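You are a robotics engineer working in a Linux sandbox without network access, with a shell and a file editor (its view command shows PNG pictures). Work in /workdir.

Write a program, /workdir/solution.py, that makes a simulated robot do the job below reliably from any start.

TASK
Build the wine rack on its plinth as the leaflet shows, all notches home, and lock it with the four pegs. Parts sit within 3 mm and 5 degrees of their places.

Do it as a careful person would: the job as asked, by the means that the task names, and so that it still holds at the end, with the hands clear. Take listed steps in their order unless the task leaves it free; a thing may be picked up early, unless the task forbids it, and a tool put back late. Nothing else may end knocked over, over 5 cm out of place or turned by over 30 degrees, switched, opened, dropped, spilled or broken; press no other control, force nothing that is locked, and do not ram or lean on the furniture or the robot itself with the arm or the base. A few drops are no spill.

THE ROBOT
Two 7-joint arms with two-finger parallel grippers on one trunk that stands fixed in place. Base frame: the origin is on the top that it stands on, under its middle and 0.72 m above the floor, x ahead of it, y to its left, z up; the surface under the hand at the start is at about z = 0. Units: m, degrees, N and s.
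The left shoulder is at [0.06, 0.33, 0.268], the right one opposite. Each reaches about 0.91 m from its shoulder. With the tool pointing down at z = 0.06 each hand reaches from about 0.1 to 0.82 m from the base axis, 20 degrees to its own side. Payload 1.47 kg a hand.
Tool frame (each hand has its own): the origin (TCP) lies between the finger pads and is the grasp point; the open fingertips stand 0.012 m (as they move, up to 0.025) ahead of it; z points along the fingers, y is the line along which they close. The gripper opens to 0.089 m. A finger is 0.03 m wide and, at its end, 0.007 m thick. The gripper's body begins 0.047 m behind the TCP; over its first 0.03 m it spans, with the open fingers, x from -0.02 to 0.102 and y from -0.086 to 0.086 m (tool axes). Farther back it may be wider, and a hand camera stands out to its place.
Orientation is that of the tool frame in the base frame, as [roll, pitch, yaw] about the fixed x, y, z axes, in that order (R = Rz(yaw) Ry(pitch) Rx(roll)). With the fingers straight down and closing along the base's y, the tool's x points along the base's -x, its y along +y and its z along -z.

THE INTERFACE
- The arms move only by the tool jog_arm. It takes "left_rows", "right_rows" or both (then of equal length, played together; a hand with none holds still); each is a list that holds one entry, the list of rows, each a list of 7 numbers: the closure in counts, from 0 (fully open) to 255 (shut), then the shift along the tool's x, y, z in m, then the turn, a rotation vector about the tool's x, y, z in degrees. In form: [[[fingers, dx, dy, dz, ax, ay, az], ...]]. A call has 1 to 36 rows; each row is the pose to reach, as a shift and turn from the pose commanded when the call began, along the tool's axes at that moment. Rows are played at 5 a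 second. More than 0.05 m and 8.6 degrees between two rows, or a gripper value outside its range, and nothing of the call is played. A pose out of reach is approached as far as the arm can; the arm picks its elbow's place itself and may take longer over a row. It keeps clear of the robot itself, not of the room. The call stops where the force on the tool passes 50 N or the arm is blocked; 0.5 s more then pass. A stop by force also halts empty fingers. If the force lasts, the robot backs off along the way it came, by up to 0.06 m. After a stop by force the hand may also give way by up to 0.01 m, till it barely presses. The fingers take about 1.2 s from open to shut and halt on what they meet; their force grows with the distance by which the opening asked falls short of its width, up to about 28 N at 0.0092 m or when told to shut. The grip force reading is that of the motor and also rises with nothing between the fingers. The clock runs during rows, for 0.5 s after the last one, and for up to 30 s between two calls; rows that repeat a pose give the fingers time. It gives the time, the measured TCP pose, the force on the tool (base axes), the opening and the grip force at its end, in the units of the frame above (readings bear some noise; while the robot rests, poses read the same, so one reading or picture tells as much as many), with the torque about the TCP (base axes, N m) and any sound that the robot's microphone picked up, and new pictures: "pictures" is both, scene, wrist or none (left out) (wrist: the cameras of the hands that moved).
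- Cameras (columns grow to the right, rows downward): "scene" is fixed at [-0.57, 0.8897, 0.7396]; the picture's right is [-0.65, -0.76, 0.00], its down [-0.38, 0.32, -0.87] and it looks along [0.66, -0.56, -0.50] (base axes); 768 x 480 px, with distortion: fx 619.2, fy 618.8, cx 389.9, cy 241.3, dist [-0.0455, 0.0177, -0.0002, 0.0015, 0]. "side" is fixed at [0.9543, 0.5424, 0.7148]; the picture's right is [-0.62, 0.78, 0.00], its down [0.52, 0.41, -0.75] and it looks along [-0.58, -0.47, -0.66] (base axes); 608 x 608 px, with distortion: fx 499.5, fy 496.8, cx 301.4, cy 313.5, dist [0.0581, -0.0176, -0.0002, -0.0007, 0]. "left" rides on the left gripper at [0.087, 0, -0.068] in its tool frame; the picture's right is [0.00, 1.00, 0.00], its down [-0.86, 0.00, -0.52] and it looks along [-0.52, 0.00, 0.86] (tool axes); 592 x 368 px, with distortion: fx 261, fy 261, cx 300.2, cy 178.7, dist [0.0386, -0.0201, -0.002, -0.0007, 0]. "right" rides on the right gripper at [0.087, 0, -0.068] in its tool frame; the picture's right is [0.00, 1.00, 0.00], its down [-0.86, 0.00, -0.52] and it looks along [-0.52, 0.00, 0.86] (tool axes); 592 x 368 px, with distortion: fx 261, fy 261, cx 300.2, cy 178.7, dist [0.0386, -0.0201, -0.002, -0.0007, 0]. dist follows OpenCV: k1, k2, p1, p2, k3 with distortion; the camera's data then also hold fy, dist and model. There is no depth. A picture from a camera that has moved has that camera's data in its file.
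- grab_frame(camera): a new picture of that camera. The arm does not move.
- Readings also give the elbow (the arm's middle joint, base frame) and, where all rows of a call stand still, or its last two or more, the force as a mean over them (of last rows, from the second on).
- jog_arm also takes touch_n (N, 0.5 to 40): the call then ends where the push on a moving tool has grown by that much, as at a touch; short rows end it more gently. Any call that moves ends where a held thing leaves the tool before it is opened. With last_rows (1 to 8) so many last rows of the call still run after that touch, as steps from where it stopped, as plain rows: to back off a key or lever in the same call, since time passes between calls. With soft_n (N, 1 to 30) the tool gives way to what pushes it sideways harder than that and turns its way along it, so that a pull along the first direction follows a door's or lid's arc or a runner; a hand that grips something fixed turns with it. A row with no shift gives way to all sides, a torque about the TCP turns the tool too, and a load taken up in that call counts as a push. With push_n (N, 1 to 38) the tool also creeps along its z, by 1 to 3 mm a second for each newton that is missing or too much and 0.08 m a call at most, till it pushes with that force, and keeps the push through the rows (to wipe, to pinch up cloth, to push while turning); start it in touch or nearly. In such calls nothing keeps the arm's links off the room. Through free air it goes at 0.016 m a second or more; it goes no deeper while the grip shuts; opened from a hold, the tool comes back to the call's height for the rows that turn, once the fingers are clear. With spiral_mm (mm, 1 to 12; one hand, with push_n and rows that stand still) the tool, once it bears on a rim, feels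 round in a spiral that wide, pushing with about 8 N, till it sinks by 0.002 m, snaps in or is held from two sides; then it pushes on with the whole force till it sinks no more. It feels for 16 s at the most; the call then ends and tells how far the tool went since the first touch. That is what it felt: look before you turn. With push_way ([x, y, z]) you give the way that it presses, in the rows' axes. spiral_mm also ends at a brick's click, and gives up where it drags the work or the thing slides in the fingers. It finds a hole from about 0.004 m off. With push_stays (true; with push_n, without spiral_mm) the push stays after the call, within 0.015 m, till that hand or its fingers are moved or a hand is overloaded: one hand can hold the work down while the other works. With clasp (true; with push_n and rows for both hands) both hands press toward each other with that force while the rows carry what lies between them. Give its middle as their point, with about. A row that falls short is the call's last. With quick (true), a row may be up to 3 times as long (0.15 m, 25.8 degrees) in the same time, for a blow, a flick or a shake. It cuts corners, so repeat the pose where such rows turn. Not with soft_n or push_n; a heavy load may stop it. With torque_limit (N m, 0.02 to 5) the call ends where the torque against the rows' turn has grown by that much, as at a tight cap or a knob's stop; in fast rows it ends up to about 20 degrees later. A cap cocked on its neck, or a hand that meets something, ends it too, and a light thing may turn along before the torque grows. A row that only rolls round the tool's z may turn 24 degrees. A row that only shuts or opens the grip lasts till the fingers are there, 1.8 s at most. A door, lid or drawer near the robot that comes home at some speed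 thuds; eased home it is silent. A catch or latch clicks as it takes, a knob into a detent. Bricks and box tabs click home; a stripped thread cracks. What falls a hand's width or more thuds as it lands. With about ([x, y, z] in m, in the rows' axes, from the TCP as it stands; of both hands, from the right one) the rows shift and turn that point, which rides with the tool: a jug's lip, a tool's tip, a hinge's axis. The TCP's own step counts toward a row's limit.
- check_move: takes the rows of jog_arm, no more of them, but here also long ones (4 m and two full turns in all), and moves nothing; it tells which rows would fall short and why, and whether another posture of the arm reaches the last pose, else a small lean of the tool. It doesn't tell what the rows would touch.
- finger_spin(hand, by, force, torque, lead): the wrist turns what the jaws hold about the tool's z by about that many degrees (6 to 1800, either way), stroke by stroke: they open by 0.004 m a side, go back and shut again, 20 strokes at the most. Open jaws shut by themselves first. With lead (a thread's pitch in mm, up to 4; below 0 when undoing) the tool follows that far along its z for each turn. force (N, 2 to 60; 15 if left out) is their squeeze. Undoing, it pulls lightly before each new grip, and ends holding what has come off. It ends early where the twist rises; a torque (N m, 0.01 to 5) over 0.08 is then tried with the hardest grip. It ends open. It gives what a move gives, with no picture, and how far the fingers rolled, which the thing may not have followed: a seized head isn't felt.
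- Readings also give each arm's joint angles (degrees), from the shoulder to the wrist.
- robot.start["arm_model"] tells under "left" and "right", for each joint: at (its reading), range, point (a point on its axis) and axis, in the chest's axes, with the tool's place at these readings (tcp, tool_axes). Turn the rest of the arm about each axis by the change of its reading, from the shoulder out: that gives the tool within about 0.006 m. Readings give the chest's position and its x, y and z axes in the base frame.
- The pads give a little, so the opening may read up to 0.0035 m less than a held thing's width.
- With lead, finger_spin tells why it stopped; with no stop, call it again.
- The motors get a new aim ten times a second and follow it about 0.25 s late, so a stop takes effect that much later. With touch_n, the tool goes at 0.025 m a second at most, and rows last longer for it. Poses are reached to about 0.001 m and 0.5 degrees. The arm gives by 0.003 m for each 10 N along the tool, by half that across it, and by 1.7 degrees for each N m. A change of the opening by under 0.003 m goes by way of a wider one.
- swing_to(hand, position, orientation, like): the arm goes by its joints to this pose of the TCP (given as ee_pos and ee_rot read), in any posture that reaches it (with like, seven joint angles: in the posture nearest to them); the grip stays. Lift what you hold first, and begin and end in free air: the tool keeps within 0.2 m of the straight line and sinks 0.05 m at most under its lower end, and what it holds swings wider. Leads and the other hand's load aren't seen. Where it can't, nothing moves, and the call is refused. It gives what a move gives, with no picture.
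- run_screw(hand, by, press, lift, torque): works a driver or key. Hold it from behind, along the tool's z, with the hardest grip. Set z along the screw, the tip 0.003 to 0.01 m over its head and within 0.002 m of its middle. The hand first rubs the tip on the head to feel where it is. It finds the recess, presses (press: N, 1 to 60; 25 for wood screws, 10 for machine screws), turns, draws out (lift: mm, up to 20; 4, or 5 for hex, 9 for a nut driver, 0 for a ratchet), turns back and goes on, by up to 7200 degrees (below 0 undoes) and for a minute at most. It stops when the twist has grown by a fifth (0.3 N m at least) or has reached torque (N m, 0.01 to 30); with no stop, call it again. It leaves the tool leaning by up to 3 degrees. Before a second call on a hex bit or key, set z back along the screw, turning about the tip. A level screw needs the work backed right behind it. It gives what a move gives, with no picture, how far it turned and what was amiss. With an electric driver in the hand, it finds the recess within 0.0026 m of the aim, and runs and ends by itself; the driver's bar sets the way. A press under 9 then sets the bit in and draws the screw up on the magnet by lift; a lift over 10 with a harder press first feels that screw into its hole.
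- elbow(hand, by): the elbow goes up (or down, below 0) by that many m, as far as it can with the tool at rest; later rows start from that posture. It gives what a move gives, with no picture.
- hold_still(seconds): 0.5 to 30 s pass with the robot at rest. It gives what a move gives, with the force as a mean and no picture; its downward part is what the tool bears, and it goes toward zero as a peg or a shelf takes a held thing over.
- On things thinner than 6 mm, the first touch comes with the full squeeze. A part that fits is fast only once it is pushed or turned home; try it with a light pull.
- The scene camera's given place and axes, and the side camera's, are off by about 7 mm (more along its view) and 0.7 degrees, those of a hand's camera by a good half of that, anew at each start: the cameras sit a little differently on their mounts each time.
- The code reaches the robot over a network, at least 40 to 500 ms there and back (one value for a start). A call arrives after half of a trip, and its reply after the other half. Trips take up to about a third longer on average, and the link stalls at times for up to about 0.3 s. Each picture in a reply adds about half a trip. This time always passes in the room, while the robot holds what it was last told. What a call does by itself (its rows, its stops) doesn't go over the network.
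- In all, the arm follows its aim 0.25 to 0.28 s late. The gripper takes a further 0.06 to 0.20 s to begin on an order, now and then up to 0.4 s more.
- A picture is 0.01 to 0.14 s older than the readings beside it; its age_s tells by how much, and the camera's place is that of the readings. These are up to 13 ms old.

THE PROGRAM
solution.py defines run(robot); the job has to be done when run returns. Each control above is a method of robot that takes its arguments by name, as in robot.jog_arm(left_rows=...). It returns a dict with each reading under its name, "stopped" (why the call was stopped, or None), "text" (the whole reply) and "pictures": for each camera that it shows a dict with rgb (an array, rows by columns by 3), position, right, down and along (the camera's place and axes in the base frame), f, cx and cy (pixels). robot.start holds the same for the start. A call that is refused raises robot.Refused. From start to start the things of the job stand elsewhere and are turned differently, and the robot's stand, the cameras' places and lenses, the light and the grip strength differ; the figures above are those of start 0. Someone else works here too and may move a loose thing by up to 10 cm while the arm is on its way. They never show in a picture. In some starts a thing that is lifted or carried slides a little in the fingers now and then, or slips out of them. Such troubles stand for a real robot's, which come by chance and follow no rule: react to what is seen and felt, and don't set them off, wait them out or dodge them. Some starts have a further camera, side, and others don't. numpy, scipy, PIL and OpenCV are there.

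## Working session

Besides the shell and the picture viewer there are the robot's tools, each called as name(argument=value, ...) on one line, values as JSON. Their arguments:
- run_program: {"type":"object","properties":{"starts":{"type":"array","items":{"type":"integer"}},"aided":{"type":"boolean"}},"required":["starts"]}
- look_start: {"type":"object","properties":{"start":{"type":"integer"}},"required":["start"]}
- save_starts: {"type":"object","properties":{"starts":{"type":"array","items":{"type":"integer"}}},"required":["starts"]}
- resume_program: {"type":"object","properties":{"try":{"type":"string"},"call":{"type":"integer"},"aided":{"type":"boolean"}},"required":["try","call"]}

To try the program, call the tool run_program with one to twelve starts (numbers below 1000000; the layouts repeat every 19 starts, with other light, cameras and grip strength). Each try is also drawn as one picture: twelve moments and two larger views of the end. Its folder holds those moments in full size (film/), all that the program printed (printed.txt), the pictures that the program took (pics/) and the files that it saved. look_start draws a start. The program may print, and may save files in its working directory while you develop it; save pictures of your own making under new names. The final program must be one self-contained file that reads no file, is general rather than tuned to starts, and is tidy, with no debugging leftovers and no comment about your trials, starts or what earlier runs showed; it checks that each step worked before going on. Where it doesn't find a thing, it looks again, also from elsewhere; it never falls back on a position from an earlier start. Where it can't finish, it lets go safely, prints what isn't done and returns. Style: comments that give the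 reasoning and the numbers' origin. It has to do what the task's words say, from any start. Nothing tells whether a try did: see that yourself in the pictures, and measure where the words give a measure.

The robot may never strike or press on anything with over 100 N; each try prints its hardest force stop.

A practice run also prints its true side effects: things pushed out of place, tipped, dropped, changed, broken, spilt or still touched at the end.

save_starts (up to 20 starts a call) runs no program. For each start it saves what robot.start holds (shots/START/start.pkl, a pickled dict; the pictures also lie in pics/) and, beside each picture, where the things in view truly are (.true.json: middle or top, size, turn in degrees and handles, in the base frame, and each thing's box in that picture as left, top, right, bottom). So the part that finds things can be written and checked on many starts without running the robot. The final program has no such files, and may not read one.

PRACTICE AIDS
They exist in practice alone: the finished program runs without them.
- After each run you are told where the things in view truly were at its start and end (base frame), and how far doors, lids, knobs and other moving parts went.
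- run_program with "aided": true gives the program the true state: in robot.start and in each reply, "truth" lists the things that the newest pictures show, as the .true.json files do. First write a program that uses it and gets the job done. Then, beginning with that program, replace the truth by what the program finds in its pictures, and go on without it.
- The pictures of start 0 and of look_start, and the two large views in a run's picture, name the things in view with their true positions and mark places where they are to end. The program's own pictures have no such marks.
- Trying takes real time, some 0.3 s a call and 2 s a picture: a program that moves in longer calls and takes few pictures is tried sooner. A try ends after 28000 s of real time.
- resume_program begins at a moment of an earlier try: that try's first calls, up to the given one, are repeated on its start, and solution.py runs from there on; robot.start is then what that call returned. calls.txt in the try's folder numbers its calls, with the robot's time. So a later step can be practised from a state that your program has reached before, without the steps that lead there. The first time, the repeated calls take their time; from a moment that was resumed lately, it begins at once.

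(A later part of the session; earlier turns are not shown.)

run_program(starts=[0,1,2,3,4,5,6,7,8,9])

```text
start 0: the program ran to its end; ended at 121 s after 49 calls; force stops 0; side effects: none; picture: runs/008_start0/film.png
truly, at the start (base frame, m): rack plinth middle [0.38, -0.03, 0.011], turned -90.0 degrees; notched runner middle [0.057, -0.163, 0.015], turned -91.0 degrees; notched runner middle [0.332, -0.564, 0.015], turned 158.0 degrees; scalloped rail middle [0.18, 0.304, 0.022], turned -89.0 degrees; scalloped rail middle [0.266, 0.34, 0.028], turned -90.0 degrees; side panel middle [0.469, -0.287, 0.059], turned 0.0 degrees; side panel middle [0.469, -0.339, 0.059], turned 0.0 degrees; scalloped rail middle [0.308, 0.34, 0.028], turned -90.0 degrees; scalloped rail middle [0.35, 0.34, 0.028], turned -90.0 degrees; side panel middle [0.469, -0.391, 0.059], turned 0.0 degrees; side panel middle [0.469, -0.443, 0.059], turned 0.0 degrees; scalloped rail middle [0.392, 0.34, 0.028], turned -90.0 degrees; scalloped rail middle [0.434, 0.34, 0.028], turned -90.0 degrees; dark top bar middle [0.3, -0.365, 0.023], turned -90.0 degrees; dark top bar middle [0.342, -0.365, 0.023], turned -90.0 degrees; locking peg middle [0.089, 0.177, 0.007], turned 160.0 degrees
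truly, at the end (base frame, m): rack plinth middle [0.38, -0.03, 0.011], turned -90.0 degrees; notched runner middle [0.057, -0.163, 0.015], turned -91.0 degrees; notched runner middle [0.332, -0.564, 0.015], turned 158.0 degrees; scalloped rail middle [0.18, 0.304, 0.022], turned -89.0 degrees; scalloped rail middle [0.266, 0.34, 0.028], turned -90.0 degrees; side panel middle [0.469, -0.287, 0.059], turned 0.0 degrees; side panel middle [0.469, -0.339, 0.059], turned 0.0 degrees; scalloped rail middle [0.308, 0.34, 0.028], turned -90.0 degrees; scalloped rail middle [0.35, 0.34, 0.028], turned -90.0 degrees; side panel middle [0.469, -0.391, 0.059], turned 0.0 degrees; side panel middle [0.469, -0.443, 0.059], turned 0.0 degrees; scalloped rail middle [0.392, 0.34, 0.028], turned -90.0 degrees; scalloped rail middle [0.434, 0.34, 0.028], turned -90.0 degrees; dark top bar middle [0.3, -0.365, 0.023], turned -90.0 degrees; dark top bar middle [0.342, -0.365, 0.023], turned -90.0 degrees; locking peg middle [0.089, 0.177, 0.007], turned 160.0 degrees
25 22 120.4 21

start 1: the program ran to its end; ended at 100 s after 50 calls; force stops 0; side effects: none; picture: runs/008_start1/film.png
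truly, at the start (base frame, m): rack plinth middle [0.415, 0.192, 0.011], turned -14.0 degrees; notched runner middle [0.73, 0.398, 0.015], turned 91.0 degrees; notched runner middle [0.545, 0.62, 0.015], turned 173.0 degrees; scalloped rail middle [0.676, -0.24, 0.028], turned 90.0 degrees; scalloped rail middle [0.804, -0.171, 0.022], turned -109.0 degrees; side panel middle [0.431, 0.387, 0.059], turned 180.0 degrees; side panel middle [0.431, 0.439, 0.059], turned 180.0 degrees; scalloped rail middle [0.592, -0.24, 0.028], turned 90.0 degrees; scalloped rail middle [0.55, -0.24, 0.028], turned 90.0 degrees; side panel middle [0.431, 0.491, 0.059], turned 180.0 degrees; side panel middle [0.431, 0.543, 0.059], turned 180.0 degrees; scalloped rail middle [0.508, -0.24, 0.028], turned 90.0 degrees; scalloped rail middle [0.466, -0.24, 0.028], turned 90.0 degrees; dark top bar middle [0.6, 0.465, 0.023], turned 90.0 degrees; dark top bar middle [0.826, 0.239, 0.017], turned -105.0 degrees; locking peg middle [0.393, -0.01, 0.007], turned 137.0 degrees
truly, at the end (base frame, m): rack plinth middle [0.415, 0.192, 0.011], turned -14.0 degrees; notched runner middle [0.73, 0.398, 0.015], turned 91.0 degrees; notched runner middle [0.545, 0.62, 0.015], turned 173.0 degrees; scalloped rail middle [0.676, -0.24, 0.028], turned 90.0 degrees; scalloped rail middle [0.804, -0.171, 0.022], turned -109.0 degrees; side panel middle [0.431, 0.387, 0.059], turned 180.0 degrees; side panel middle [0.431, 0.439, 0.059], turned 180.0 degrees; scalloped rail middle [0.592, -0.24, 0.028], turned 90.0 degrees; scalloped rail middle [0.55, -0.24, 0.028], turned 90.0 degrees; side panel middle [0.431, 0.491, 0.059], turned 180.0 degrees; side panel middle [0.431, 0.543, 0.059], turned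 180.0 degrees; scalloped rail middle [0.508, -0.24, 0.028], turned 90.0 degrees; scalloped rail middle [0.466, -0.24, 0.028], turned 90.0 degrees; dark top bar middle [0.6, 0.465, 0.023], turned 90.0 degrees; dark top bar middle [0.826, 0.239, 0.017], turned -105.0 degrees; locking peg middle [0.393, -0.01, 0.007], turned 137.0 degrees
24 22 99.8 20

start 2: the program ran to its end; ended at 102 s after 46 calls; force stops 0; side effects: none; picture: runs/008_start2/film.png
truly, at the start (base frame, m): rack plinth middle [0.488, -0.18, 0.011], turned -155.0 degrees; notched runner middle [0.096, -0.549, 0.015], turned 62.0 degrees; notched runner middle [0.153, -0.331, 0.015], turned 100.0 degrees; scalloped rail middle [0.224, 0.24, 0.028], turned -90.0 degrees; scalloped rail middle [0.266, 0.24, 0.028], turned -90.0 degrees; side panel middle [0.469, -0.387, 0.059], turned 0.0 degrees; side panel middle [0.469, -0.439, 0.059], turned 0.0 degrees; scalloped rail middle [0.308, 0.24, 0.028], turned -90.0 degrees; scalloped rail middle [0.35, 0.24, 0.028], turned -90.0 degrees; side panel middle [0.469, -0.491, 0.059], turned 0.0 degrees; side panel middle [0.469, -0.543, 0.059], turned 0.0 degrees; scalloped rail middle [0.392, 0.24, 0.028], turned -90.0 degrees; scalloped rail middle [0.434, 0.24, 0.028], turned -90.0 degrees; dark top bar middle [0.3, -0.465, 0.023], turned -90.0 degrees; dark top bar middle [0.384, -0.663, 0.017], turned -157.0 degrees; locking peg middle [0.157, 0.086, 0.007], turned -17.0 degrees
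truly, at the end (base frame, m): rack plinth middle [0.488, -0.18, 0.011], turned -155.0 degrees; notched runner middle [0.096, -0.549, 0.015], turned 62.0 degrees; notched runner middle [0.153, -0.331, 0.015], turned 100.0 degrees; scalloped rail middle [0.224, 0.24, 0.028], turned -90.0 degrees; scalloped rail middle [0.266, 0.24, 0.028], turned -90.0 degrees; side panel middle [0.469, -0.387, 0.059], turned 0.0 degrees; side panel middle [0.469, -0.439, 0.059], turned 0.0 degrees; scalloped rail middle [0.308, 0.24, 0.028], turned -90.0 degrees; scalloped rail middle [0.35, 0.24, 0.028], turned -90.0 degrees; side panel middle [0.469, -0.491, 0.059], turned 0.0 degrees; side panel middle [0.469, -0.543, 0.059], turned 0.0 degrees; scalloped rail middle [0.392, 0.24, 0.028], turned -90.0 degrees; scalloped rail middle [0.434, 0.24, 0.028], turned -90.0 degrees; dark top bar middle [0.3, -0.465, 0.023], turned -90.0 degrees; dark top bar middle [0.384, -0.663, 0.017], turned -157.0 degrees; locking peg middle [0.157, 0.086, 0.007], turned -17.0 degrees
25 21 102.2 20

start 3: the program ran to its end; ended at 128 s after 51 calls; force stops 0; side effects: none; picture: runs/008_start3/film.png
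truly, at the start (base frame, m): rack plinth middle [0.468, 0.179, 0.011], turned -164.0 degrees; notched runner middle [0.122, -0.039, 0.015], turned 97.0 degrees; notched runner middle [0.358, -0.383, 0.015], turned 47.0 degrees; scalloped rail middle [0.224, 0.54, 0.028], turned -90.0 degrees; scalloped rail middle [0.266, 0.54, 0.028], turned -90.0 degrees; side panel middle [0.469, -0.087, 0.059], turned 0.0 degrees; side panel middle [0.469, -0.139, 0.059], turned 0.0 degrees; scalloped rail middle [0.308, 0.54, 0.028], turned -90.0 degrees; scalloped rail middle [0.124, 0.605, 0.022], turned -82.0 degrees; side panel middle [0.469, -0.191, 0.059], turned 0.0 degrees; side panel middle [0.469, -0.243, 0.059], turned 0.0 degrees; scalloped rail middle [0.392, 0.54, 0.028], turned -90.0 degrees; scalloped rail middle [0.434, 0.54, 0.028], turned -90.0 degrees; dark top bar middle [0.3, -0.165, 0.023], turned -90.0 degrees; dark top bar middle [0.342, -0.165, 0.023], turned -90.0 degrees; locking peg middle [0.344, -0.014, 0.007], turned -6.0 degrees
truly, at the end (base frame, m): rack plinth middle [0.468, 0.179, 0.011], turned -164.0 degrees; notched runner middle [0.122, -0.039, 0.015], turned 97.0 degrees; notched runner middle [0.358, -0.383, 0.015], turned 47.0 degrees; scalloped rail middle [0.224, 0.54, 0.028], turned -90.0 degrees; scalloped rail middle [0.266, 0.54, 0.028], turned -90.0 degrees; side panel middle [0.469, -0.087, 0.059], turned 0.0 degrees; side panel middle [0.469, -0.139, 0.059], turned 0.0 degrees; scalloped rail middle [0.308, 0.54, 0.028], turned -90.0 degrees; scalloped rail middle [0.124, 0.605, 0.022], turned -82.0 degrees; side panel middle [0.469, -0.191, 0.059], turned 0.0 degrees; side panel middle [0.469, -0.243, 0.059],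 turned 0.0 degrees; scalloped rail middle [0.392, 0.54, 0.028], turned -90.0 degrees; scalloped rail middle [0.434, 0.54, 0.028], turned -90.0 degrees; dark top bar middle [0.3, -0.165, 0.023], turned -90.0 degrees; dark top bar middle [0.342, -0.165, 0.023], turned -90.0 degrees; locking peg middle [0.344, -0.014, 0.007], turned -6.0 degrees
24 22 127.1 19

start 4: the program ran to its end; ended at 119 s after 44 calls; force stops 0; side effects: none; picture: runs/008_start4/film.png
truly, at the start (base frame, m): rack plinth middle [0.464, -0.048, 0.011], turned -28.0 degrees; notched runner middle [0.475, -0.527, 0.015], turned 163.0 degrees; notched runner middle [0.094, -0.243, 0.015], turned -168.0 degrees; scalloped rail middle [0.204, 0.284, 0.029], turned -95.0 degrees; scalloped rail middle [0.266, 0.34, 0.028], turned -90.0 degrees; side panel middle [0.469, -0.287, 0.059], turned 0.0 degrees; side panel middle [0.469, -0.339, 0.059], turned 0.0 degrees; scalloped rail middle [0.308, 0.34, 0.028], turned -90.0 degrees; scalloped rail middle [0.35, 0.34, 0.028], turned -90.0 degrees; side panel middle [0.469, -0.391, 0.059], turned 0.0 degrees; side panel middle [0.469, -0.443, 0.059], turned 0.0 degrees; scalloped rail middle [0.392, 0.34, 0.028], turned -90.0 degrees; scalloped rail middle [0.434, 0.34, 0.028], turned -90.0 degrees; dark top bar middle [0.3, -0.365, 0.023], turned -90.0 degrees; dark top bar middle [0.196, -0.496, 0.017], turned -30.0 degrees; locking peg middle [0.479, 0.172, 0.007], turned -22.0 degrees
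truly, at the end (base frame, m): rack plinth middle [0.464, -0.048, 0.011], turned -28.0 degrees; notched runner middle [0.475, -0.527, 0.015], turned 163.0 degrees; notched runner middle [0.094, -0.243, 0.015], turned -168.0 degrees; scalloped rail middle [0.204, 0.284, 0.029], turned -95.0 degrees; scalloped rail middle [0.266, 0.34, 0.028], turned -90.0 degrees; side panel middle [0.469, -0.287, 0.059], turned 0.0 degrees; side panel middle [0.469, -0.339, 0.059], turned 0.0 degrees; scalloped rail middle [0.308, 0.34, 0.028], turned -90.0 degrees; scalloped rail middle [0.35, 0.34, 0.028], turned -90.0 degrees; side panel middle [0.469, -0.391, 0.059], turned 0.0 degrees; side panel middle [0.469, -0.443, 0.059], turned 0.0 degrees; scalloped rail middle [0.392, 0.34, 0.028], turned -90.0 degrees; scalloped rail middle [0.434, 0.34, 0.028], turned -90.0 degrees; dark top bar middle [0.3, -0.365, 0.023], turned -90.0 degrees; dark top bar middle [0.196, -0.496, 0.017], turned -30.0 degrees; locking peg middle [0.479, 0.172, 0.007], turned -22.0 degrees
25 20 118.5 19

start 5: the program ran to its end; ended at 108 s after 50 calls; force stops 0; side effects: none; picture: runs/008_start5/film.png
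truly, at the start (base frame, m): rack plinth middle [0.363, 0.14, 0.011], turned -90.0 degrees; notched runner middle [0.566, -0.305, 0.015], turned -177.0 degrees; notched runner middle [0.258, -0.165, 0.021], turned -90.0 degrees; scalloped rail middle [0.224, 0.54, 0.028], turned -90.0 degrees; scalloped rail middle [0.266, 0.54, 0.028], turned -90.0 degrees; side panel middle [0.469, -0.087, 0.059], turned 0.0 degrees; side panel middle [0.469, -0.139, 0.059], turned 0.0 degrees; scalloped rail middle [0.308, 0.54, 0.028], turned -90.0 degrees; scalloped rail middle [0.35, 0.54, 0.028], turned -90.0 degrees; side panel middle [0.469, -0.191, 0.059], turned 0.0 degrees; side panel middle [0.469, -0.243, 0.059], turned 0.0 degrees; scalloped rail middle [0.392, 0.54, 0.028], turned -90.0 degrees; scalloped rail middle [0.434, 0.54, 0.028], turned -90.0 degrees; dark top bar middle [0.3, -0.165, 0.023], turned -90.0 degrees; dark top bar middle [0.123, -0.085, 0.017], turned 96.0 degrees; locking peg middle [0.015, 0.443, 0.007], turned 50.0 degrees
truly, at the end (base frame, m): rack plinth middle [0.363, 0.14, 0.011], turned -90.0 degrees; notched runner middle [0.566, -0.305, 0.015], turned -177.0 degrees; notched runner middle [0.258, -0.165, 0.021], turned -90.0 degrees; scalloped rail middle [0.224, 0.54, 0.028], turned -90.0 degrees; scalloped rail middle [0.266, 0.54, 0.028], turned -90.0 degrees; side panel middle [0.469, -0.087, 0.059], turned 0.0 degrees; side panel middle [0.469, -0.139, 0.059], turned 0.0 degrees; scalloped rail middle [0.308, 0.54, 0.028], turned -90.0 degrees; scalloped rail middle [0.35, 0.54, 0.028], turned -90.0 degrees; side panel middle [0.469, -0.191, 0.059], turned 0.0 degrees; side panel middle [0.469, -0.243, 0.059], turned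 0.0 degrees; scalloped rail middle [0.392, 0.54, 0.028], turned -90.0 degrees; scalloped rail middle [0.434, 0.54, 0.028], turned -90.0 degrees; dark top bar middle [0.3, -0.165, 0.023], turned -90.0 degrees; dark top bar middle [0.123, -0.085, 0.017], turned 96.0 degrees; locking peg middle [0.015, 0.443, 0.007], turned 50.0 degrees
24 21 107.8 19

start 6: the program ran to its end; ended at 107 s after 48 calls; force stops 0; side effects: none; picture: runs/008_start6/film.png
truly, at the start (base frame, m): rack plinth middle [0.536, 0.134, 0.011], turned -175.0 degrees; notched runner middle [0.867, 0.416, 0.018], turned -36.0 degrees; notched runner middle [0.717, 0.607, 0.015], turned 6.0 degrees; scalloped rail middle [0.776, -0.24, 0.028], turned 90.0 degrees; scalloped rail middle [0.734, -0.24, 0.028], turned 90.0 degrees; side panel middle [0.531, 0.387, 0.059], turned 180.0 degrees; side panel middle [0.531, 0.439, 0.059], turned 180.0 degrees; scalloped rail middle [0.692, -0.24, 0.028], turned 90.0 degrees; scalloped rail middle [0.65, -0.24, 0.028], turned 90.0 degrees; side panel middle [0.531, 0.491, 0.059], turned 180.0 degrees; side panel middle [0.531, 0.543, 0.059], turned 180.0 degrees; scalloped rail middle [0.608, -0.24, 0.028], turned 90.0 degrees; scalloped rail middle [0.566, -0.24, 0.028], turned 90.0 degrees; dark top bar middle [0.7, 0.465, 0.023], turned 90.0 degrees; dark top bar middle [0.528, 0.316, 0.017], turned 8.0 degrees; locking peg middle [0.754, 0.267, 0.007], turned -163.0 degrees
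truly, at the end (base frame, m): rack plinth middle [0.536, 0.134, 0.011], turned -175.0 degrees; notched runner middle [0.867, 0.416, 0.018], turned -36.0 degrees; notched runner middle [0.717, 0.607, 0.015], turned 6.0 degrees; scalloped rail middle [0.776, -0.24, 0.028], turned 90.0 degrees; scalloped rail middle [0.734, -0.24, 0.028], turned 90.0 degrees; side panel middle [0.531, 0.387, 0.059], turned 180.0 degrees; side panel middle [0.531, 0.439, 0.059], turned 180.0 degrees; scalloped rail middle [0.692, -0.24, 0.028], turned 90.0 degrees; scalloped rail middle [0.65, -0.24, 0.028], turned 90.0 degrees; side panel middle [0.531, 0.491, 0.059], turned 180.0 degrees; side panel middle [0.531, 0.543, 0.059], turned 180.0 degrees; scalloped rail middle [0.608, -0.24, 0.028], turned 90.0 degrees; scalloped rail middle [0.566, -0.24, 0.028], turned 90.0 degrees; dark top bar middle [0.7, 0.465, 0.023], turned 90.0 degrees; dark top bar middle [0.528, 0.316, 0.017], turned 8.0 degrees; locking peg middle [0.754, 0.267, 0.007], turned -163.0 degrees
25 22 106.5 20

start 7: the program ran to its end; ended at 104 s after 49 calls; force stops 0; side effects: none; picture: runs/008_start7/film.png
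truly, at the start (base frame, m): rack plinth middle [0.51, 0.142, 0.011], turned 92.0 degrees; notched runner middle [0.73, 0.455, 0.02], turned -177.0 degrees; notched runner middle [0.824, 0.255, 0.015], turned 121.0 degrees; scalloped rail middle [0.676, -0.24, 0.028], turned 90.0 degrees; scalloped rail middle [0.634, -0.24, 0.028], turned 90.0 degrees; side panel middle [0.431, 0.387, 0.059], turned 180.0 degrees; side panel middle [0.431, 0.439, 0.059], turned 180.0 degrees; scalloped rail middle [0.592, -0.24, 0.028], turned 90.0 degrees; scalloped rail middle [0.55, -0.24, 0.028], turned 90.0 degrees; side panel middle [0.431, 0.491, 0.059], turned 180.0 degrees; side panel middle [0.431, 0.543, 0.059], turned 180.0 degrees; scalloped rail middle [0.508, -0.24, 0.028], turned 90.0 degrees; scalloped rail middle [0.466, -0.24, 0.028], turned 90.0 degrees; dark top bar middle [0.6, 0.465, 0.023], turned 90.0 degrees; dark top bar middle [0.649, 0.633, 0.017], turned 177.0 degrees; locking peg middle [0.802, -0.203, 0.007], turned -134.0 degrees
truly, at the end (base frame, m): rack plinth middle [0.51, 0.142, 0.011], turned 92.0 degrees; notched runner middle [0.73, 0.455, 0.02], turned -177.0 degrees; notched runner middle [0.824, 0.255, 0.015], turned 121.0 degrees; scalloped rail middle [0.676, -0.24, 0.028], turned 90.0 degrees; scalloped rail middle [0.634, -0.24, 0.028], turned 90.0 degrees; side panel middle [0.431, 0.387, 0.059], turned 180.0 degrees; side panel middle [0.431, 0.439, 0.059], turned 180.0 degrees; scalloped rail middle [0.592, -0.24, 0.028], turned 90.0 degrees; scalloped rail middle [0.55, -0.24, 0.028], turned 90.0 degrees; side panel middle [0.431, 0.491, 0.059], turned 180.0 degrees; side panel middle [0.431, 0.543, 0.059], turned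 180.0 degrees; scalloped rail middle [0.508, -0.24, 0.028], turned 90.0 degrees; scalloped rail middle [0.466, -0.24, 0.028], turned 90.0 degrees; dark top bar middle [0.6, 0.465, 0.023], turned 90.0 degrees; dark top bar middle [0.649, 0.633, 0.017], turned 177.0 degrees; locking peg middle [0.802, -0.203, 0.007], turned -134.0 degrees
25 22 103.4 20

start 8: the program ran to its end; ended at 95 s after 49 calls; force stops 0; side effects: none; picture: runs/008_start8/film.png
truly, at the start (base frame, m): rack plinth middle [0.544, 0.135, 0.011], turned 92.0 degrees; notched runner middle [0.842, 0.315, 0.015], turned 101.0 degrees; notched runner middle [0.741, 0.463, 0.015], turned 80.0 degrees; scalloped rail middle [0.814, -0.218, 0.022], turned 53.0 degrees; scalloped rail middle [0.634, -0.24, 0.028], turned 90.0 degrees; side panel middle [0.431, 0.387, 0.059], turned 180.0 degrees; side panel middle [0.431, 0.439, 0.059], turned 180.0 degrees; scalloped rail middle [0.592, -0.24, 0.028], turned 90.0 degrees; scalloped rail middle [0.55, -0.24, 0.028], turned 90.0 degrees; side panel middle [0.431, 0.491, 0.059], turned 180.0 degrees; side panel middle [0.431, 0.543, 0.059], turned 180.0 degrees; scalloped rail middle [0.508, -0.24, 0.028], turned 90.0 degrees; scalloped rail middle [0.466, -0.24, 0.028], turned 90.0 degrees; dark top bar middle [0.6, 0.465, 0.023], turned 90.0 degrees; dark top bar middle [0.376, 0.676, 0.017], turned 160.0 degrees; locking peg middle [0.787, 0.102, 0.007], turned -17.0 degrees
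truly, at the end (base frame, m): rack plinth middle [0.544, 0.135, 0.011], turned 92.0 degrees; notched runner middle [0.842, 0.315, 0.015], turned 101.0 degrees; notched runner middle [0.741, 0.463, 0.015], turned 80.0 degrees; scalloped rail middle [0.814, -0.218, 0.022], turned 53.0 degrees; scalloped rail middle [0.634, -0.24, 0.028], turned 90.0 degrees; side panel middle [0.431, 0.387, 0.059], turned 180.0 degrees; side panel middle [0.431, 0.439, 0.059], turned 180.0 degrees; scalloped rail middle [0.592, -0.24, 0.028], turned 90.0 degrees; scalloped rail middle [0.55, -0.24, 0.028], turned 90.0 degrees; side panel middle [0.431, 0.491, 0.059], turned 180.0 degrees; side panel middle [0.431, 0.543, 0.059], turned 180.0 degrees; scalloped rail middle [0.508, -0.24, 0.028], turned 90.0 degrees; scalloped rail middle [0.466, -0.24, 0.028], turned 90.0 degrees; dark top bar middle [0.6, 0.465, 0.023], turned 90.0 degrees; dark top bar middle [0.376, 0.676, 0.017], turned 160.0 degrees; locking peg middle [0.787, 0.102, 0.007], turned -17.0 degrees
24 22 94.8 21

start 9: the program ran to its end; ended at 116 s after 49 calls; force stops 0; side effects: none; picture: runs/008_start9/film.png
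truly, at the start (base frame, m): rack plinth middle [0.321, 0.161, 0.011], turned -95.0 degrees; notched runner middle [0.642, 0.527, 0.02], turned -90.0 degrees; notched runner middle [0.577, 0.171, 0.015], turned 11.0 degrees; scalloped rail middle [0.676, -0.24, 0.028], turned 90.0 degrees; scalloped rail middle [0.819, -0.152, 0.022], turned 112.0 degrees; side panel middle [0.431, 0.387, 0.059], turned 180.0 degrees; side panel middle [0.431, 0.439, 0.059], turned 180.0 degrees; scalloped rail middle [0.592, -0.24, 0.028], turned 90.0 degrees; scalloped rail middle [0.55, -0.24, 0.028], turned 90.0 degrees; side panel middle [0.431, 0.491, 0.059], turned 180.0 degrees; side panel middle [0.431, 0.543, 0.059], turned 180.0 degrees; scalloped rail middle [0.413, -0.303, 0.022], turned -89.0 degrees; scalloped rail middle [0.466, -0.24, 0.028], turned 90.0 degrees; dark top bar middle [0.817, 0.308, 0.017], turned -77.0 degrees; dark top bar middle [0.557, 0.531, 0.022], turned 92.0 degrees; locking peg middle [0.659, 0.296, 0.007], turned -22.0 degrees
truly, at the end (base frame, m): rack plinth middle [0.321, 0.161, 0.011], turned -95.0 degrees; notched runner middle [0.642, 0.527, 0.02], turned -90.0 degrees; notched runner middle [0.577, 0.171, 0.015], turned 11.0 degrees; scalloped rail middle [0.676, -0.24, 0.028], turned 90.0 degrees; scalloped rail middle [0.819, -0.152, 0.022], turned 112.0 degrees; side panel middle [0.431, 0.387, 0.059], turned 180.0 degrees; side panel middle [0.431, 0.439, 0.059], turned 180.0 degrees; scalloped rail middle [0.592, -0.24, 0.028], turned 90.0 degrees; scalloped rail middle [0.55, -0.24, 0.028], turned 90.0 degrees; side panel middle [0.431, 0.491, 0.059], turned 180.0 degrees; side panel middle [0.431, 0.543, 0.059],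 turned 180.0 degrees; scalloped rail middle [0.413, -0.303, 0.022], turned -89.0 degrees; scalloped rail middle [0.466, -0.24, 0.028], turned 90.0 degrees; dark top bar middle [0.817, 0.308, 0.017], turned -77.0 degrees; dark top bar middle [0.557, 0.531, 0.022], turned 92.0 degrees; locking peg middle [0.659, 0.296, 0.007], turned -22.0 degrees
24 22 114.8 19
```

run_program(starts=[10,11,12,13,14,15,16,17,18])

```text
start 10: the program ran to its end; ended at 109 s after 50 calls; force stops 0; side effects: none; picture: runs/009_start10/film.png
truly, at the start (base frame, m): rack plinth middle [0.534, -0.142, 0.011], turned 177.0 degrees; notched runner middle [0.171, -0.263, 0.015], turned -1.0 degrees; notched runner middle [0.258, -0.465, 0.021], turned -90.0 degrees; scalloped rail middle [0.224, 0.24, 0.028], turned -90.0 degrees; scalloped rail middle [0.266, 0.24, 0.028], turned -90.0 degrees; side panel middle [0.469, -0.387, 0.059], turned 0.0 degrees; side panel middle [0.469, -0.439, 0.059], turned 0.0 degrees; scalloped rail middle [0.308, 0.24, 0.028], turned -90.0 degrees; scalloped rail middle [0.35, 0.24, 0.028], turned -90.0 degrees; side panel middle [0.469, -0.491, 0.059], turned 0.0 degrees; side panel middle [0.469, -0.543, 0.059], turned 0.0 degrees; scalloped rail middle [0.392, 0.24, 0.028], turned -90.0 degrees; scalloped rail middle [0.434, 0.24, 0.028], turned -90.0 degrees; dark top bar middle [0.3, -0.465, 0.023], turned -90.0 degrees; dark top bar middle [0.342, -0.465, 0.023], turned -90.0 degrees; locking peg middle [0.153, 0.208, 0.007], turned -34.0 degrees
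truly, at the end (base frame, m): rack plinth middle [0.534, -0.142, 0.011], turned 177.0 degrees; notched runner middle [0.171, -0.263, 0.015], turned -1.0 degrees; notched runner middle [0.258, -0.465, 0.021], turned -90.0 degrees; scalloped rail middle [0.224, 0.24, 0.028], turned -90.0 degrees; scalloped rail middle [0.266, 0.24, 0.028], turned -90.0 degrees; side panel middle [0.469, -0.387, 0.059], turned 0.0 degrees; side panel middle [0.469, -0.439, 0.059], turned 0.0 degrees; scalloped rail middle [0.308, 0.24, 0.028], turned -90.0 degrees; scalloped rail middle [0.35, 0.24, 0.028], turned -90.0 degrees; side panel middle [0.469, -0.491, 0.059], turned 0.0 degrees; side panel middle [0.469, -0.543, 0.059], turned 0.0 degrees; scalloped rail middle [0.392, 0.24, 0.028], turned -90.0 degrees; scalloped rail middle [0.434, 0.24, 0.028], turned -90.0 degrees; dark top bar middle [0.3, -0.465, 0.023], turned -90.0 degrees; dark top bar middle [0.342, -0.465, 0.023], turned -90.0 degrees; locking peg middle [0.153, 0.208, 0.007], turned -34.0 degrees
25 21 108.6 20

start 11: the program ran to its end; ended at 174 s after 83 calls; force stops 0; side effects: none; picture: runs/009_start11/film.png
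truly, at the start (base frame, m): rack plinth middle [0.427, 0.157, 0.011], turned 6.0 degrees; notched runner middle [0.684, 0.465, 0.021], turned 90.0 degrees; notched runner middle [0.642, 0.465, 0.021], turned 90.0 degrees; scalloped rail middle [0.676, -0.24, 0.028], turned 90.0 degrees; scalloped rail middle [0.634, -0.24, 0.028], turned 90.0 degrees; side panel middle [0.431, 0.387, 0.059], turned 180.0 degrees; side panel middle [0.431, 0.439, 0.059], turned 180.0 degrees; scalloped rail middle [0.854, -0.196, 0.022], turned -84.0 degrees; scalloped rail middle [0.55, -0.24, 0.028], turned 90.0 degrees; side panel middle [0.431, 0.491, 0.059], turned 180.0 degrees; side panel middle [0.431, 0.543, 0.059], turned 180.0 degrees; scalloped rail middle [0.413, -0.303, 0.022], turned 96.0 degrees; scalloped rail middle [0.466, -0.24, 0.028], turned 90.0 degrees; dark top bar middle [0.776, 0.265, 0.017], turned 84.0 degrees; dark top bar middle [0.422, 0.645, 0.017], turned 138.0 degrees; locking peg middle [0.715, 0.122, 0.007], turned 17.0 degrees
truly, at the end (base frame, m): rack plinth middle [0.427, 0.157, 0.011], turned 6.0 degrees; notched runner middle [0.684, 0.465, 0.021], turned 90.0 degrees; notched runner middle [0.642, 0.465, 0.021], turned 90.0 degrees; scalloped rail middle [0.676, -0.24, 0.028], turned 90.0 degrees; scalloped rail middle [0.634, -0.24, 0.028], turned 90.0 degrees; side panel middle [0.431, 0.387, 0.059], turned 180.0 degrees; side panel middle [0.431, 0.439, 0.059], turned 180.0 degrees; scalloped rail middle [0.854, -0.196, 0.022], turned -84.0 degrees; scalloped rail middle [0.55, -0.24, 0.028], turned 90.0 degrees; side panel middle [0.431, 0.491, 0.059], turned 180.0 degrees; side panel middle [0.431, 0.543, 0.059], turned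 180.0 degrees; scalloped rail middle [0.413, -0.303, 0.022], turned 96.0 degrees; scalloped rail middle [0.466, -0.24, 0.028], turned 90.0 degrees; dark top bar middle [0.776, 0.265, 0.017], turned 84.0 degrees; dark top bar middle [0.422, 0.645, 0.017], turned 138.0 degrees; locking peg middle [0.715, 0.122, 0.007], turned 17.0 degrees
24 38 173.6 28

start 12: the program ran to its end; ended at 96 s after 50 calls; force stops 0; side effects: none; picture: runs/009_start12/film.png
truly, at the start (base frame, m): rack plinth middle [0.542, 0.134, 0.011], turned 88.0 degrees; notched runner middle [0.684, 0.465, 0.021], turned 90.0 degrees; notched runner middle [0.539, 0.622, 0.015], turned 24.0 degrees; scalloped rail middle [0.676, -0.24, 0.028], turned 90.0 degrees; scalloped rail middle [0.634, -0.24, 0.028], turned 90.0 degrees; side panel middle [0.431, 0.387, 0.059], turned 180.0 degrees; side panel middle [0.431, 0.439, 0.059], turned 180.0 degrees; scalloped rail middle [0.807, -0.045, 0.022], turned -84.0 degrees; scalloped rail middle [0.55, -0.24, 0.028], turned 90.0 degrees; side panel middle [0.431, 0.491, 0.059], turned 180.0 degrees; side panel middle [0.431, 0.543, 0.059], turned 180.0 degrees; scalloped rail middle [0.508, -0.24, 0.028], turned 90.0 degrees; scalloped rail middle [0.466, -0.24, 0.028], turned 90.0 degrees; dark top bar middle [0.6, 0.465, 0.023], turned 90.0 degrees; dark top bar middle [0.774, 0.488, 0.017], turned -76.0 degrees; locking peg middle [0.708, 0.166, 0.025], turned 73.0 degrees
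truly, at the end (base frame, m): rack plinth middle [0.542, 0.134, 0.011], turned 88.0 degrees; notched runner middle [0.684, 0.465, 0.021], turned 90.0 degrees; notched runner middle [0.539, 0.622, 0.015], turned 24.0 degrees; scalloped rail middle [0.676, -0.24, 0.028], turned 90.0 degrees; scalloped rail middle [0.634, -0.24, 0.028], turned 90.0 degrees; side panel middle [0.431, 0.387, 0.059], turned 180.0 degrees; side panel middle [0.431, 0.439, 0.059], turned 180.0 degrees; scalloped rail middle [0.807, -0.045, 0.022], turned -84.0 degrees; scalloped rail middle [0.55, -0.24, 0.028], turned 90.0 degrees; side panel middle [0.431, 0.491, 0.059], turned 180.0 degrees; side panel middle [0.431, 0.543, 0.059], turned 180.0 degrees; scalloped rail middle [0.508, -0.24, 0.028], turned 90.0 degrees; scalloped rail middle [0.466, -0.24, 0.028], turned 90.0 degrees; dark top bar middle [0.6, 0.465, 0.023], turned 90.0 degrees; dark top bar middle [0.774, 0.488, 0.017], turned -76.0 degrees; locking peg middle [0.708, 0.166, 0.025], turned 73.0 degrees
25 22 96.2 19

start 13: the program ran to its end; ended at 116 s after 49 calls; force stops 0; side effects: none; picture: runs/009_start13/film.png
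truly, at the start (base frame, m): rack plinth middle [0.399, 0.134, 0.011], turned -89.0 degrees; notched runner middle [0.216, -0.165, 0.021], turned -90.0 degrees; notched runner middle [0.127, -0.154, 0.015], turned 118.0 degrees; scalloped rail middle [0.224, 0.54, 0.028], turned -90.0 degrees; scalloped rail middle [0.068, 0.603, 0.022], turned -102.0 degrees; side panel middle [0.469, -0.087, 0.059], turned 0.0 degrees; side panel middle [0.469, -0.139, 0.059], turned 0.0 degrees; scalloped rail middle [0.308, 0.54, 0.028], turned -90.0 degrees; scalloped rail middle [0.35, 0.54, 0.028], turned -90.0 degrees; side panel middle [0.469, -0.191, 0.059], turned 0.0 degrees; side panel middle [0.469, -0.243, 0.059], turned 0.0 degrees; scalloped rail middle [0.392, 0.54, 0.028], turned -90.0 degrees; scalloped rail middle [0.485, 0.513, 0.022], turned 93.0 degrees; dark top bar middle [0.3, -0.165, 0.023], turned -90.0 degrees; dark top bar middle [0.355, -0.337, 0.017], turned 179.0 degrees; locking peg middle [0.11, -0.02, 0.007], turned 121.0 degrees
truly, at the end (base frame, m): rack plinth middle [0.399, 0.134, 0.011], turned -89.0 degrees; notched runner middle [0.216, -0.165, 0.021], turned -90.0 degrees; notched runner middle [0.127, -0.154, 0.015], turned 118.0 degrees; scalloped rail middle [0.224, 0.54, 0.028], turned -90.0 degrees; scalloped rail middle [0.068, 0.603, 0.022], turned -102.0 degrees; side panel middle [0.469, -0.087, 0.059], turned 0.0 degrees; side panel middle [0.469, -0.139, 0.059], turned 0.0 degrees; scalloped rail middle [0.308, 0.54, 0.028], turned -90.0 degrees; scalloped rail middle [0.35, 0.54, 0.028], turned -90.0 degrees; side panel middle [0.469, -0.191, 0.059], turned 0.0 degrees; side panel middle [0.469, -0.243, 0.059],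 turned 0.0 degrees; scalloped rail middle [0.392, 0.54, 0.028], turned -90.0 degrees; scalloped rail middle [0.485, 0.513, 0.022], turned 93.0 degrees; dark top bar middle [0.3, -0.165, 0.023], turned -90.0 degrees; dark top bar middle [0.355, -0.337, 0.017], turned 179.0 degrees; locking peg middle [0.11, -0.02, 0.007], turned 121.0 degrees
25 22 115.0 18

start 14: the program ran to its end; ended at 103 s after 51 calls; force stops 0; side effects: none; picture: runs/009_start14/film.png
truly, at the start (base frame, m): rack plinth middle [0.404, 0.146, 0.011], turned 25.0 degrees; notched runner middle [0.684, 0.465, 0.021], turned 90.0 degrees; notched runner middle [0.642, 0.465, 0.021], turned 90.0 degrees; scalloped rail middle [0.676, -0.24, 0.028], turned 90.0 degrees; scalloped rail middle [0.634, -0.24, 0.028], turned 90.0 degrees; side panel middle [0.431, 0.387, 0.059], turned 180.0 degrees; side panel middle [0.431, 0.439, 0.059], turned 180.0 degrees; scalloped rail middle [0.592, -0.24, 0.028], turned 90.0 degrees; scalloped rail middle [0.415, -0.228, 0.022], turned -94.0 degrees; side panel middle [0.431, 0.491, 0.059], turned 180.0 degrees; side panel middle [0.431, 0.543, 0.059], turned 180.0 degrees; scalloped rail middle [0.508, -0.24, 0.028], turned 90.0 degrees; scalloped rail middle [0.466, -0.24, 0.028], turned 90.0 degrees; dark top bar middle [0.8, 0.375, 0.017], turned -149.0 degrees; dark top bar middle [0.823, 0.214, 0.017], turned 164.0 degrees; locking peg middle [0.675, 0.022, 0.007], turned -29.0 degrees
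truly, at the end (base frame, m): rack plinth middle [0.404, 0.146, 0.011], turned 25.0 degrees; notched runner middle [0.684, 0.465, 0.021], turned 90.0 degrees; notched runner middle [0.642, 0.465, 0.021], turned 90.0 degrees; scalloped rail middle [0.676, -0.24, 0.028], turned 90.0 degrees; scalloped rail middle [0.634, -0.24, 0.028], turned 90.0 degrees; side panel middle [0.431, 0.387, 0.059], turned 180.0 degrees; side panel middle [0.431, 0.439, 0.059], turned 180.0 degrees; scalloped rail middle [0.592, -0.24, 0.028], turned 90.0 degrees; scalloped rail middle [0.415, -0.228, 0.022], turned -94.0 degrees; side panel middle [0.431, 0.491, 0.059], turned 180.0 degrees; side panel middle [0.431, 0.543, 0.059], turned 180.0 degrees; scalloped rail middle [0.508, -0.24, 0.028], turned 90.0 degrees; scalloped rail middle [0.466, -0.24, 0.028], turned 90.0 degrees; dark top bar middle [0.8, 0.375, 0.017], turned -149.0 degrees; dark top bar middle [0.823, 0.214, 0.017], turned 164.0 degrees; locking peg middle [0.675, 0.022, 0.007], turned -29.0 degrees
25 22 102.4 20

start 15: the program ran to its end; ended at 116 s after 52 calls; force stops 0; side effects: none; picture: runs/009_start15/film.png
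truly, at the start (base frame, m): rack plinth middle [0.508, -0.204, 0.011], turned -1.0 degrees; notched runner middle [0.058, -0.193, 0.015], turned 166.0 degrees; notched runner middle [0.325, -0.63, 0.015], turned -9.0 degrees; scalloped rail middle [0.224, 0.24, 0.028], turned -90.0 degrees; scalloped rail middle [0.266, 0.24, 0.028], turned -90.0 degrees; side panel middle [0.469, -0.387, 0.059], turned 0.0 degrees; side panel middle [0.469, -0.439, 0.059], turned 0.0 degrees; scalloped rail middle [0.308, 0.24, 0.028], turned -90.0 degrees; scalloped rail middle [0.35, 0.24, 0.028], turned -90.0 degrees; side panel middle [0.469, -0.491, 0.059], turned 0.0 degrees; side panel middle [0.469, -0.543, 0.059], turned 0.0 degrees; scalloped rail middle [0.392, 0.24, 0.028], turned -90.0 degrees; scalloped rail middle [0.475, 0.094, 0.022], turned -90.0 degrees; dark top bar middle [0.3, -0.465, 0.023], turned -90.0 degrees; dark top bar middle [0.281, -0.146, 0.017], turned -75.0 degrees; locking peg middle [0.132, -0.122, 0.007], turned -152.0 degrees
truly, at the end (base frame, m): rack plinth middle [0.508, -0.204, 0.011], turned -1.0 degrees; notched runner middle [0.058, -0.193, 0.015], turned 166.0 degrees; notched runner middle [0.325, -0.63, 0.015], turned -9.0 degrees; scalloped rail middle [0.224, 0.24, 0.028], turned -90.0 degrees; scalloped rail middle [0.266, 0.24, 0.028], turned -90.0 degrees; side panel middle [0.469, -0.387, 0.059], turned 0.0 degrees; side panel middle [0.469, -0.439, 0.059], turned 0.0 degrees; scalloped rail middle [0.308, 0.24, 0.028], turned -90.0 degrees; scalloped rail middle [0.35, 0.24, 0.028], turned -90.0 degrees; side panel middle [0.469, -0.491, 0.059], turned 0.0 degrees; side panel middle [0.469, -0.543, 0.059], turned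 0.0 degrees; scalloped rail middle [0.392, 0.24, 0.028], turned -90.0 degrees; scalloped rail middle [0.475, 0.094, 0.022], turned -90.0 degrees; dark top bar middle [0.3, -0.465, 0.023], turned -90.0 degrees; dark top bar middle [0.281, -0.146, 0.017], turned -75.0 degrees; locking peg middle [0.132, -0.122, 0.007], turned -152.0 degrees
24 22 115.4 19

start 16: the program ran to its end; ended at 104 s after 50 calls; force stops 0; side effects: none; picture: runs/009_start16/film.png
truly, at the start (base frame, m): rack plinth middle [0.536, 0.15, 0.011], turned 90.0 degrees; notched runner middle [0.761, 0.445, 0.019], turned -4.0 degrees; notched runner middle [0.711, 0.491, 0.02], turned 9.0 degrees; scalloped rail middle [0.676, -0.24, 0.028], turned 90.0 degrees; scalloped rail middle [0.634, -0.24, 0.028], turned 90.0 degrees; side panel middle [0.431, 0.387, 0.059], turned 180.0 degrees; side panel middle [0.431, 0.439, 0.059], turned 180.0 degrees; scalloped rail middle [0.592, -0.24, 0.028], turned 90.0 degrees; scalloped rail middle [0.55, -0.24, 0.028], turned 90.0 degrees; side panel middle [0.431, 0.491, 0.059], turned 180.0 degrees; side panel middle [0.431, 0.543, 0.059], turned 180.0 degrees; scalloped rail middle [0.508, -0.24, 0.028], turned 90.0 degrees; scalloped rail middle [0.801, -0.281, 0.022], turned -114.0 degrees; dark top bar middle [0.6, 0.465, 0.023], turned 90.0 degrees; dark top bar middle [0.804, 0.234, 0.017], turned -87.0 degrees; locking peg middle [0.851, 0.037, 0.007], turned -114.0 degrees
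truly, at the end (base frame, m): rack plinth middle [0.536, 0.15, 0.011], turned 90.0 degrees; notched runner middle [0.761, 0.445, 0.019], turned -4.0 degrees; notched runner middle [0.711, 0.491, 0.02], turned 9.0 degrees; scalloped rail middle [0.676, -0.24, 0.028], turned 90.0 degrees; scalloped rail middle [0.634, -0.24, 0.028], turned 90.0 degrees; side panel middle [0.431, 0.387, 0.059], turned 180.0 degrees; side panel middle [0.431, 0.439, 0.059], turned 180.0 degrees; scalloped rail middle [0.592, -0.24, 0.028], turned 90.0 degrees; scalloped rail middle [0.55, -0.24, 0.028], turned 90.0 degrees; side panel middle [0.431, 0.491, 0.059], turned 180.0 degrees; side panel middle [0.431, 0.543, 0.059], turned 180.0 degrees; scalloped rail middle [0.508, -0.24, 0.028], turned 90.0 degrees; scalloped rail middle [0.801, -0.281, 0.022], turned -114.0 degrees; dark top bar middle [0.6, 0.465, 0.023], turned 90.0 degrees; dark top bar middle [0.804, 0.234, 0.017], turned -87.0 degrees; locking peg middle [0.851, 0.037, 0.007], turned -114.0 degrees
24 22 103.7 20

start 17: the program ran to its end; ended at 107 s after 50 calls; force stops 0; side effects: none; picture: runs/009_start17/film.png
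truly, at the start (base frame, m): rack plinth middle [0.513, -0.281, 0.011], turned 157.0 degrees; notched runner middle [0.216, -0.565, 0.021], turned -90.0 degrees; notched runner middle [0.142, -0.537, 0.015], turned -80.0 degrees; scalloped rail middle [0.224, 0.14, 0.028], turned -90.0 degrees; scalloped rail middle [0.266, 0.14, 0.028], turned -90.0 degrees; side panel middle [0.469, -0.487, 0.059], turned 0.0 degrees; side panel middle [0.469, -0.539, 0.059], turned 0.0 degrees; scalloped rail middle [0.308, 0.14, 0.028], turned -90.0 degrees; scalloped rail middle [0.35, 0.14, 0.028], turned -90.0 degrees; side panel middle [0.469, -0.591, 0.059], turned 0.0 degrees; side panel middle [0.469, -0.643, 0.059], turned 0.0 degrees; scalloped rail middle [0.392, 0.14, 0.028], turned -90.0 degrees; scalloped rail middle [0.434, 0.14, 0.028], turned -90.0 degrees; dark top bar middle [0.3, -0.565, 0.023], turned -90.0 degrees; dark top bar middle [0.611, -0.695, 0.017], turned -6.0 degrees; locking peg middle [0.165, -0.314, 0.007], turned 44.0 degrees
truly, at the end (base frame, m): rack plinth middle [0.513, -0.281, 0.011], turned 157.0 degrees; notched runner middle [0.216, -0.565, 0.021], turned -90.0 degrees; notched runner middle [0.142, -0.537, 0.015], turned -80.0 degrees; scalloped rail middle [0.224, 0.14, 0.028], turned -90.0 degrees; scalloped rail middle [0.266, 0.14, 0.028], turned -90.0 degrees; side panel middle [0.469, -0.487, 0.059], turned 0.0 degrees; side panel middle [0.469, -0.539, 0.059], turned 0.0 degrees; scalloped rail middle [0.308, 0.14, 0.028], turned -90.0 degrees; scalloped rail middle [0.35, 0.14, 0.028], turned -90.0 degrees; side panel middle [0.469, -0.591, 0.059], turned 0.0 degrees; side panel middle [0.469, -0.643, 0.059], turned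 0.0 degrees; scalloped rail middle [0.392, 0.14, 0.028], turned -90.0 degrees; scalloped rail middle [0.434, 0.14, 0.028], turned -90.0 degrees; dark top bar middle [0.3, -0.565, 0.023], turned -90.0 degrees; dark top bar middle [0.611, -0.695, 0.017], turned -6.0 degrees; locking peg middle [0.165, -0.314, 0.007], turned 44.0 degrees
24 22 106.5 18

start 18: the program ran to its end; ended at 100 s after 51 calls; force stops 0; side effects: none; picture: runs/009_start18/film.png
truly, at the start (base frame, m): rack plinth middle [0.443, -0.164, 0.011], turned -168.0 degrees; notched runner middle [0.839, 0.154, 0.015], turned 135.0 degrees; notched runner middle [0.692, 0.115, 0.021], turned 90.0 degrees; scalloped rail middle [0.726, -0.59, 0.028], turned 90.0 degrees; scalloped rail middle [0.684, -0.59, 0.028], turned 90.0 degrees; side panel middle [0.481, 0.037, 0.059], turned 180.0 degrees; side panel middle [0.481, 0.089, 0.059], turned 180.0 degrees; scalloped rail middle [0.642, -0.59, 0.028], turned 90.0 degrees; scalloped rail middle [0.872, -0.462, 0.022], turned -111.0 degrees; side panel middle [0.481, 0.141, 0.059], turned 180.0 degrees; side panel middle [0.481, 0.193, 0.059], turned 180.0 degrees; scalloped rail middle [0.558, -0.59, 0.028], turned 90.0 degrees; scalloped rail middle [0.476, -0.568, 0.022], turned 95.0 degrees; dark top bar middle [0.65, 0.115, 0.023], turned 90.0 degrees; dark top bar middle [0.615, 0.26, 0.017], turned 160.0 degrees; locking peg middle [0.685, -0.062, 0.007], turned 34.0 degrees
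truly, at the end (base frame, m): rack plinth middle [0.443, -0.164, 0.011], turned -168.0 degrees; notched runner middle [0.839, 0.154, 0.015], turned 135.0 degrees; notched runner middle [0.692, 0.115, 0.021], turned 90.0 degrees; scalloped rail middle [0.726, -0.59, 0.028], turned 90.0 degrees; scalloped rail middle [0.684, -0.59, 0.028], turned 90.0 degrees; side panel middle [0.481, 0.037, 0.059], turned 180.0 degrees; side panel middle [0.481, 0.089, 0.059], turned 180.0 degrees; scalloped rail middle [0.642, -0.59, 0.028], turned 90.0 degrees; scalloped rail middle [0.872, -0.462, 0.022], turned -111.0 degrees; side panel middle [0.481, 0.141, 0.059], turned 180.0 degrees; side panel middle [0.481, 0.193, 0.059], turned 180.0 degrees; scalloped rail middle [0.558, -0.59, 0.028], turned 90.0 degrees; scalloped rail middle [0.476, -0.568, 0.022], turned 95.0 degrees; dark top bar middle [0.65, 0.115, 0.023], turned 90.0 degrees; dark top bar middle [0.615, 0.26, 0.017], turned 160.0 degrees; locking peg middle [0.685, -0.062, 0.007], turned 34.0 degrees
25 22 99.2 18
```

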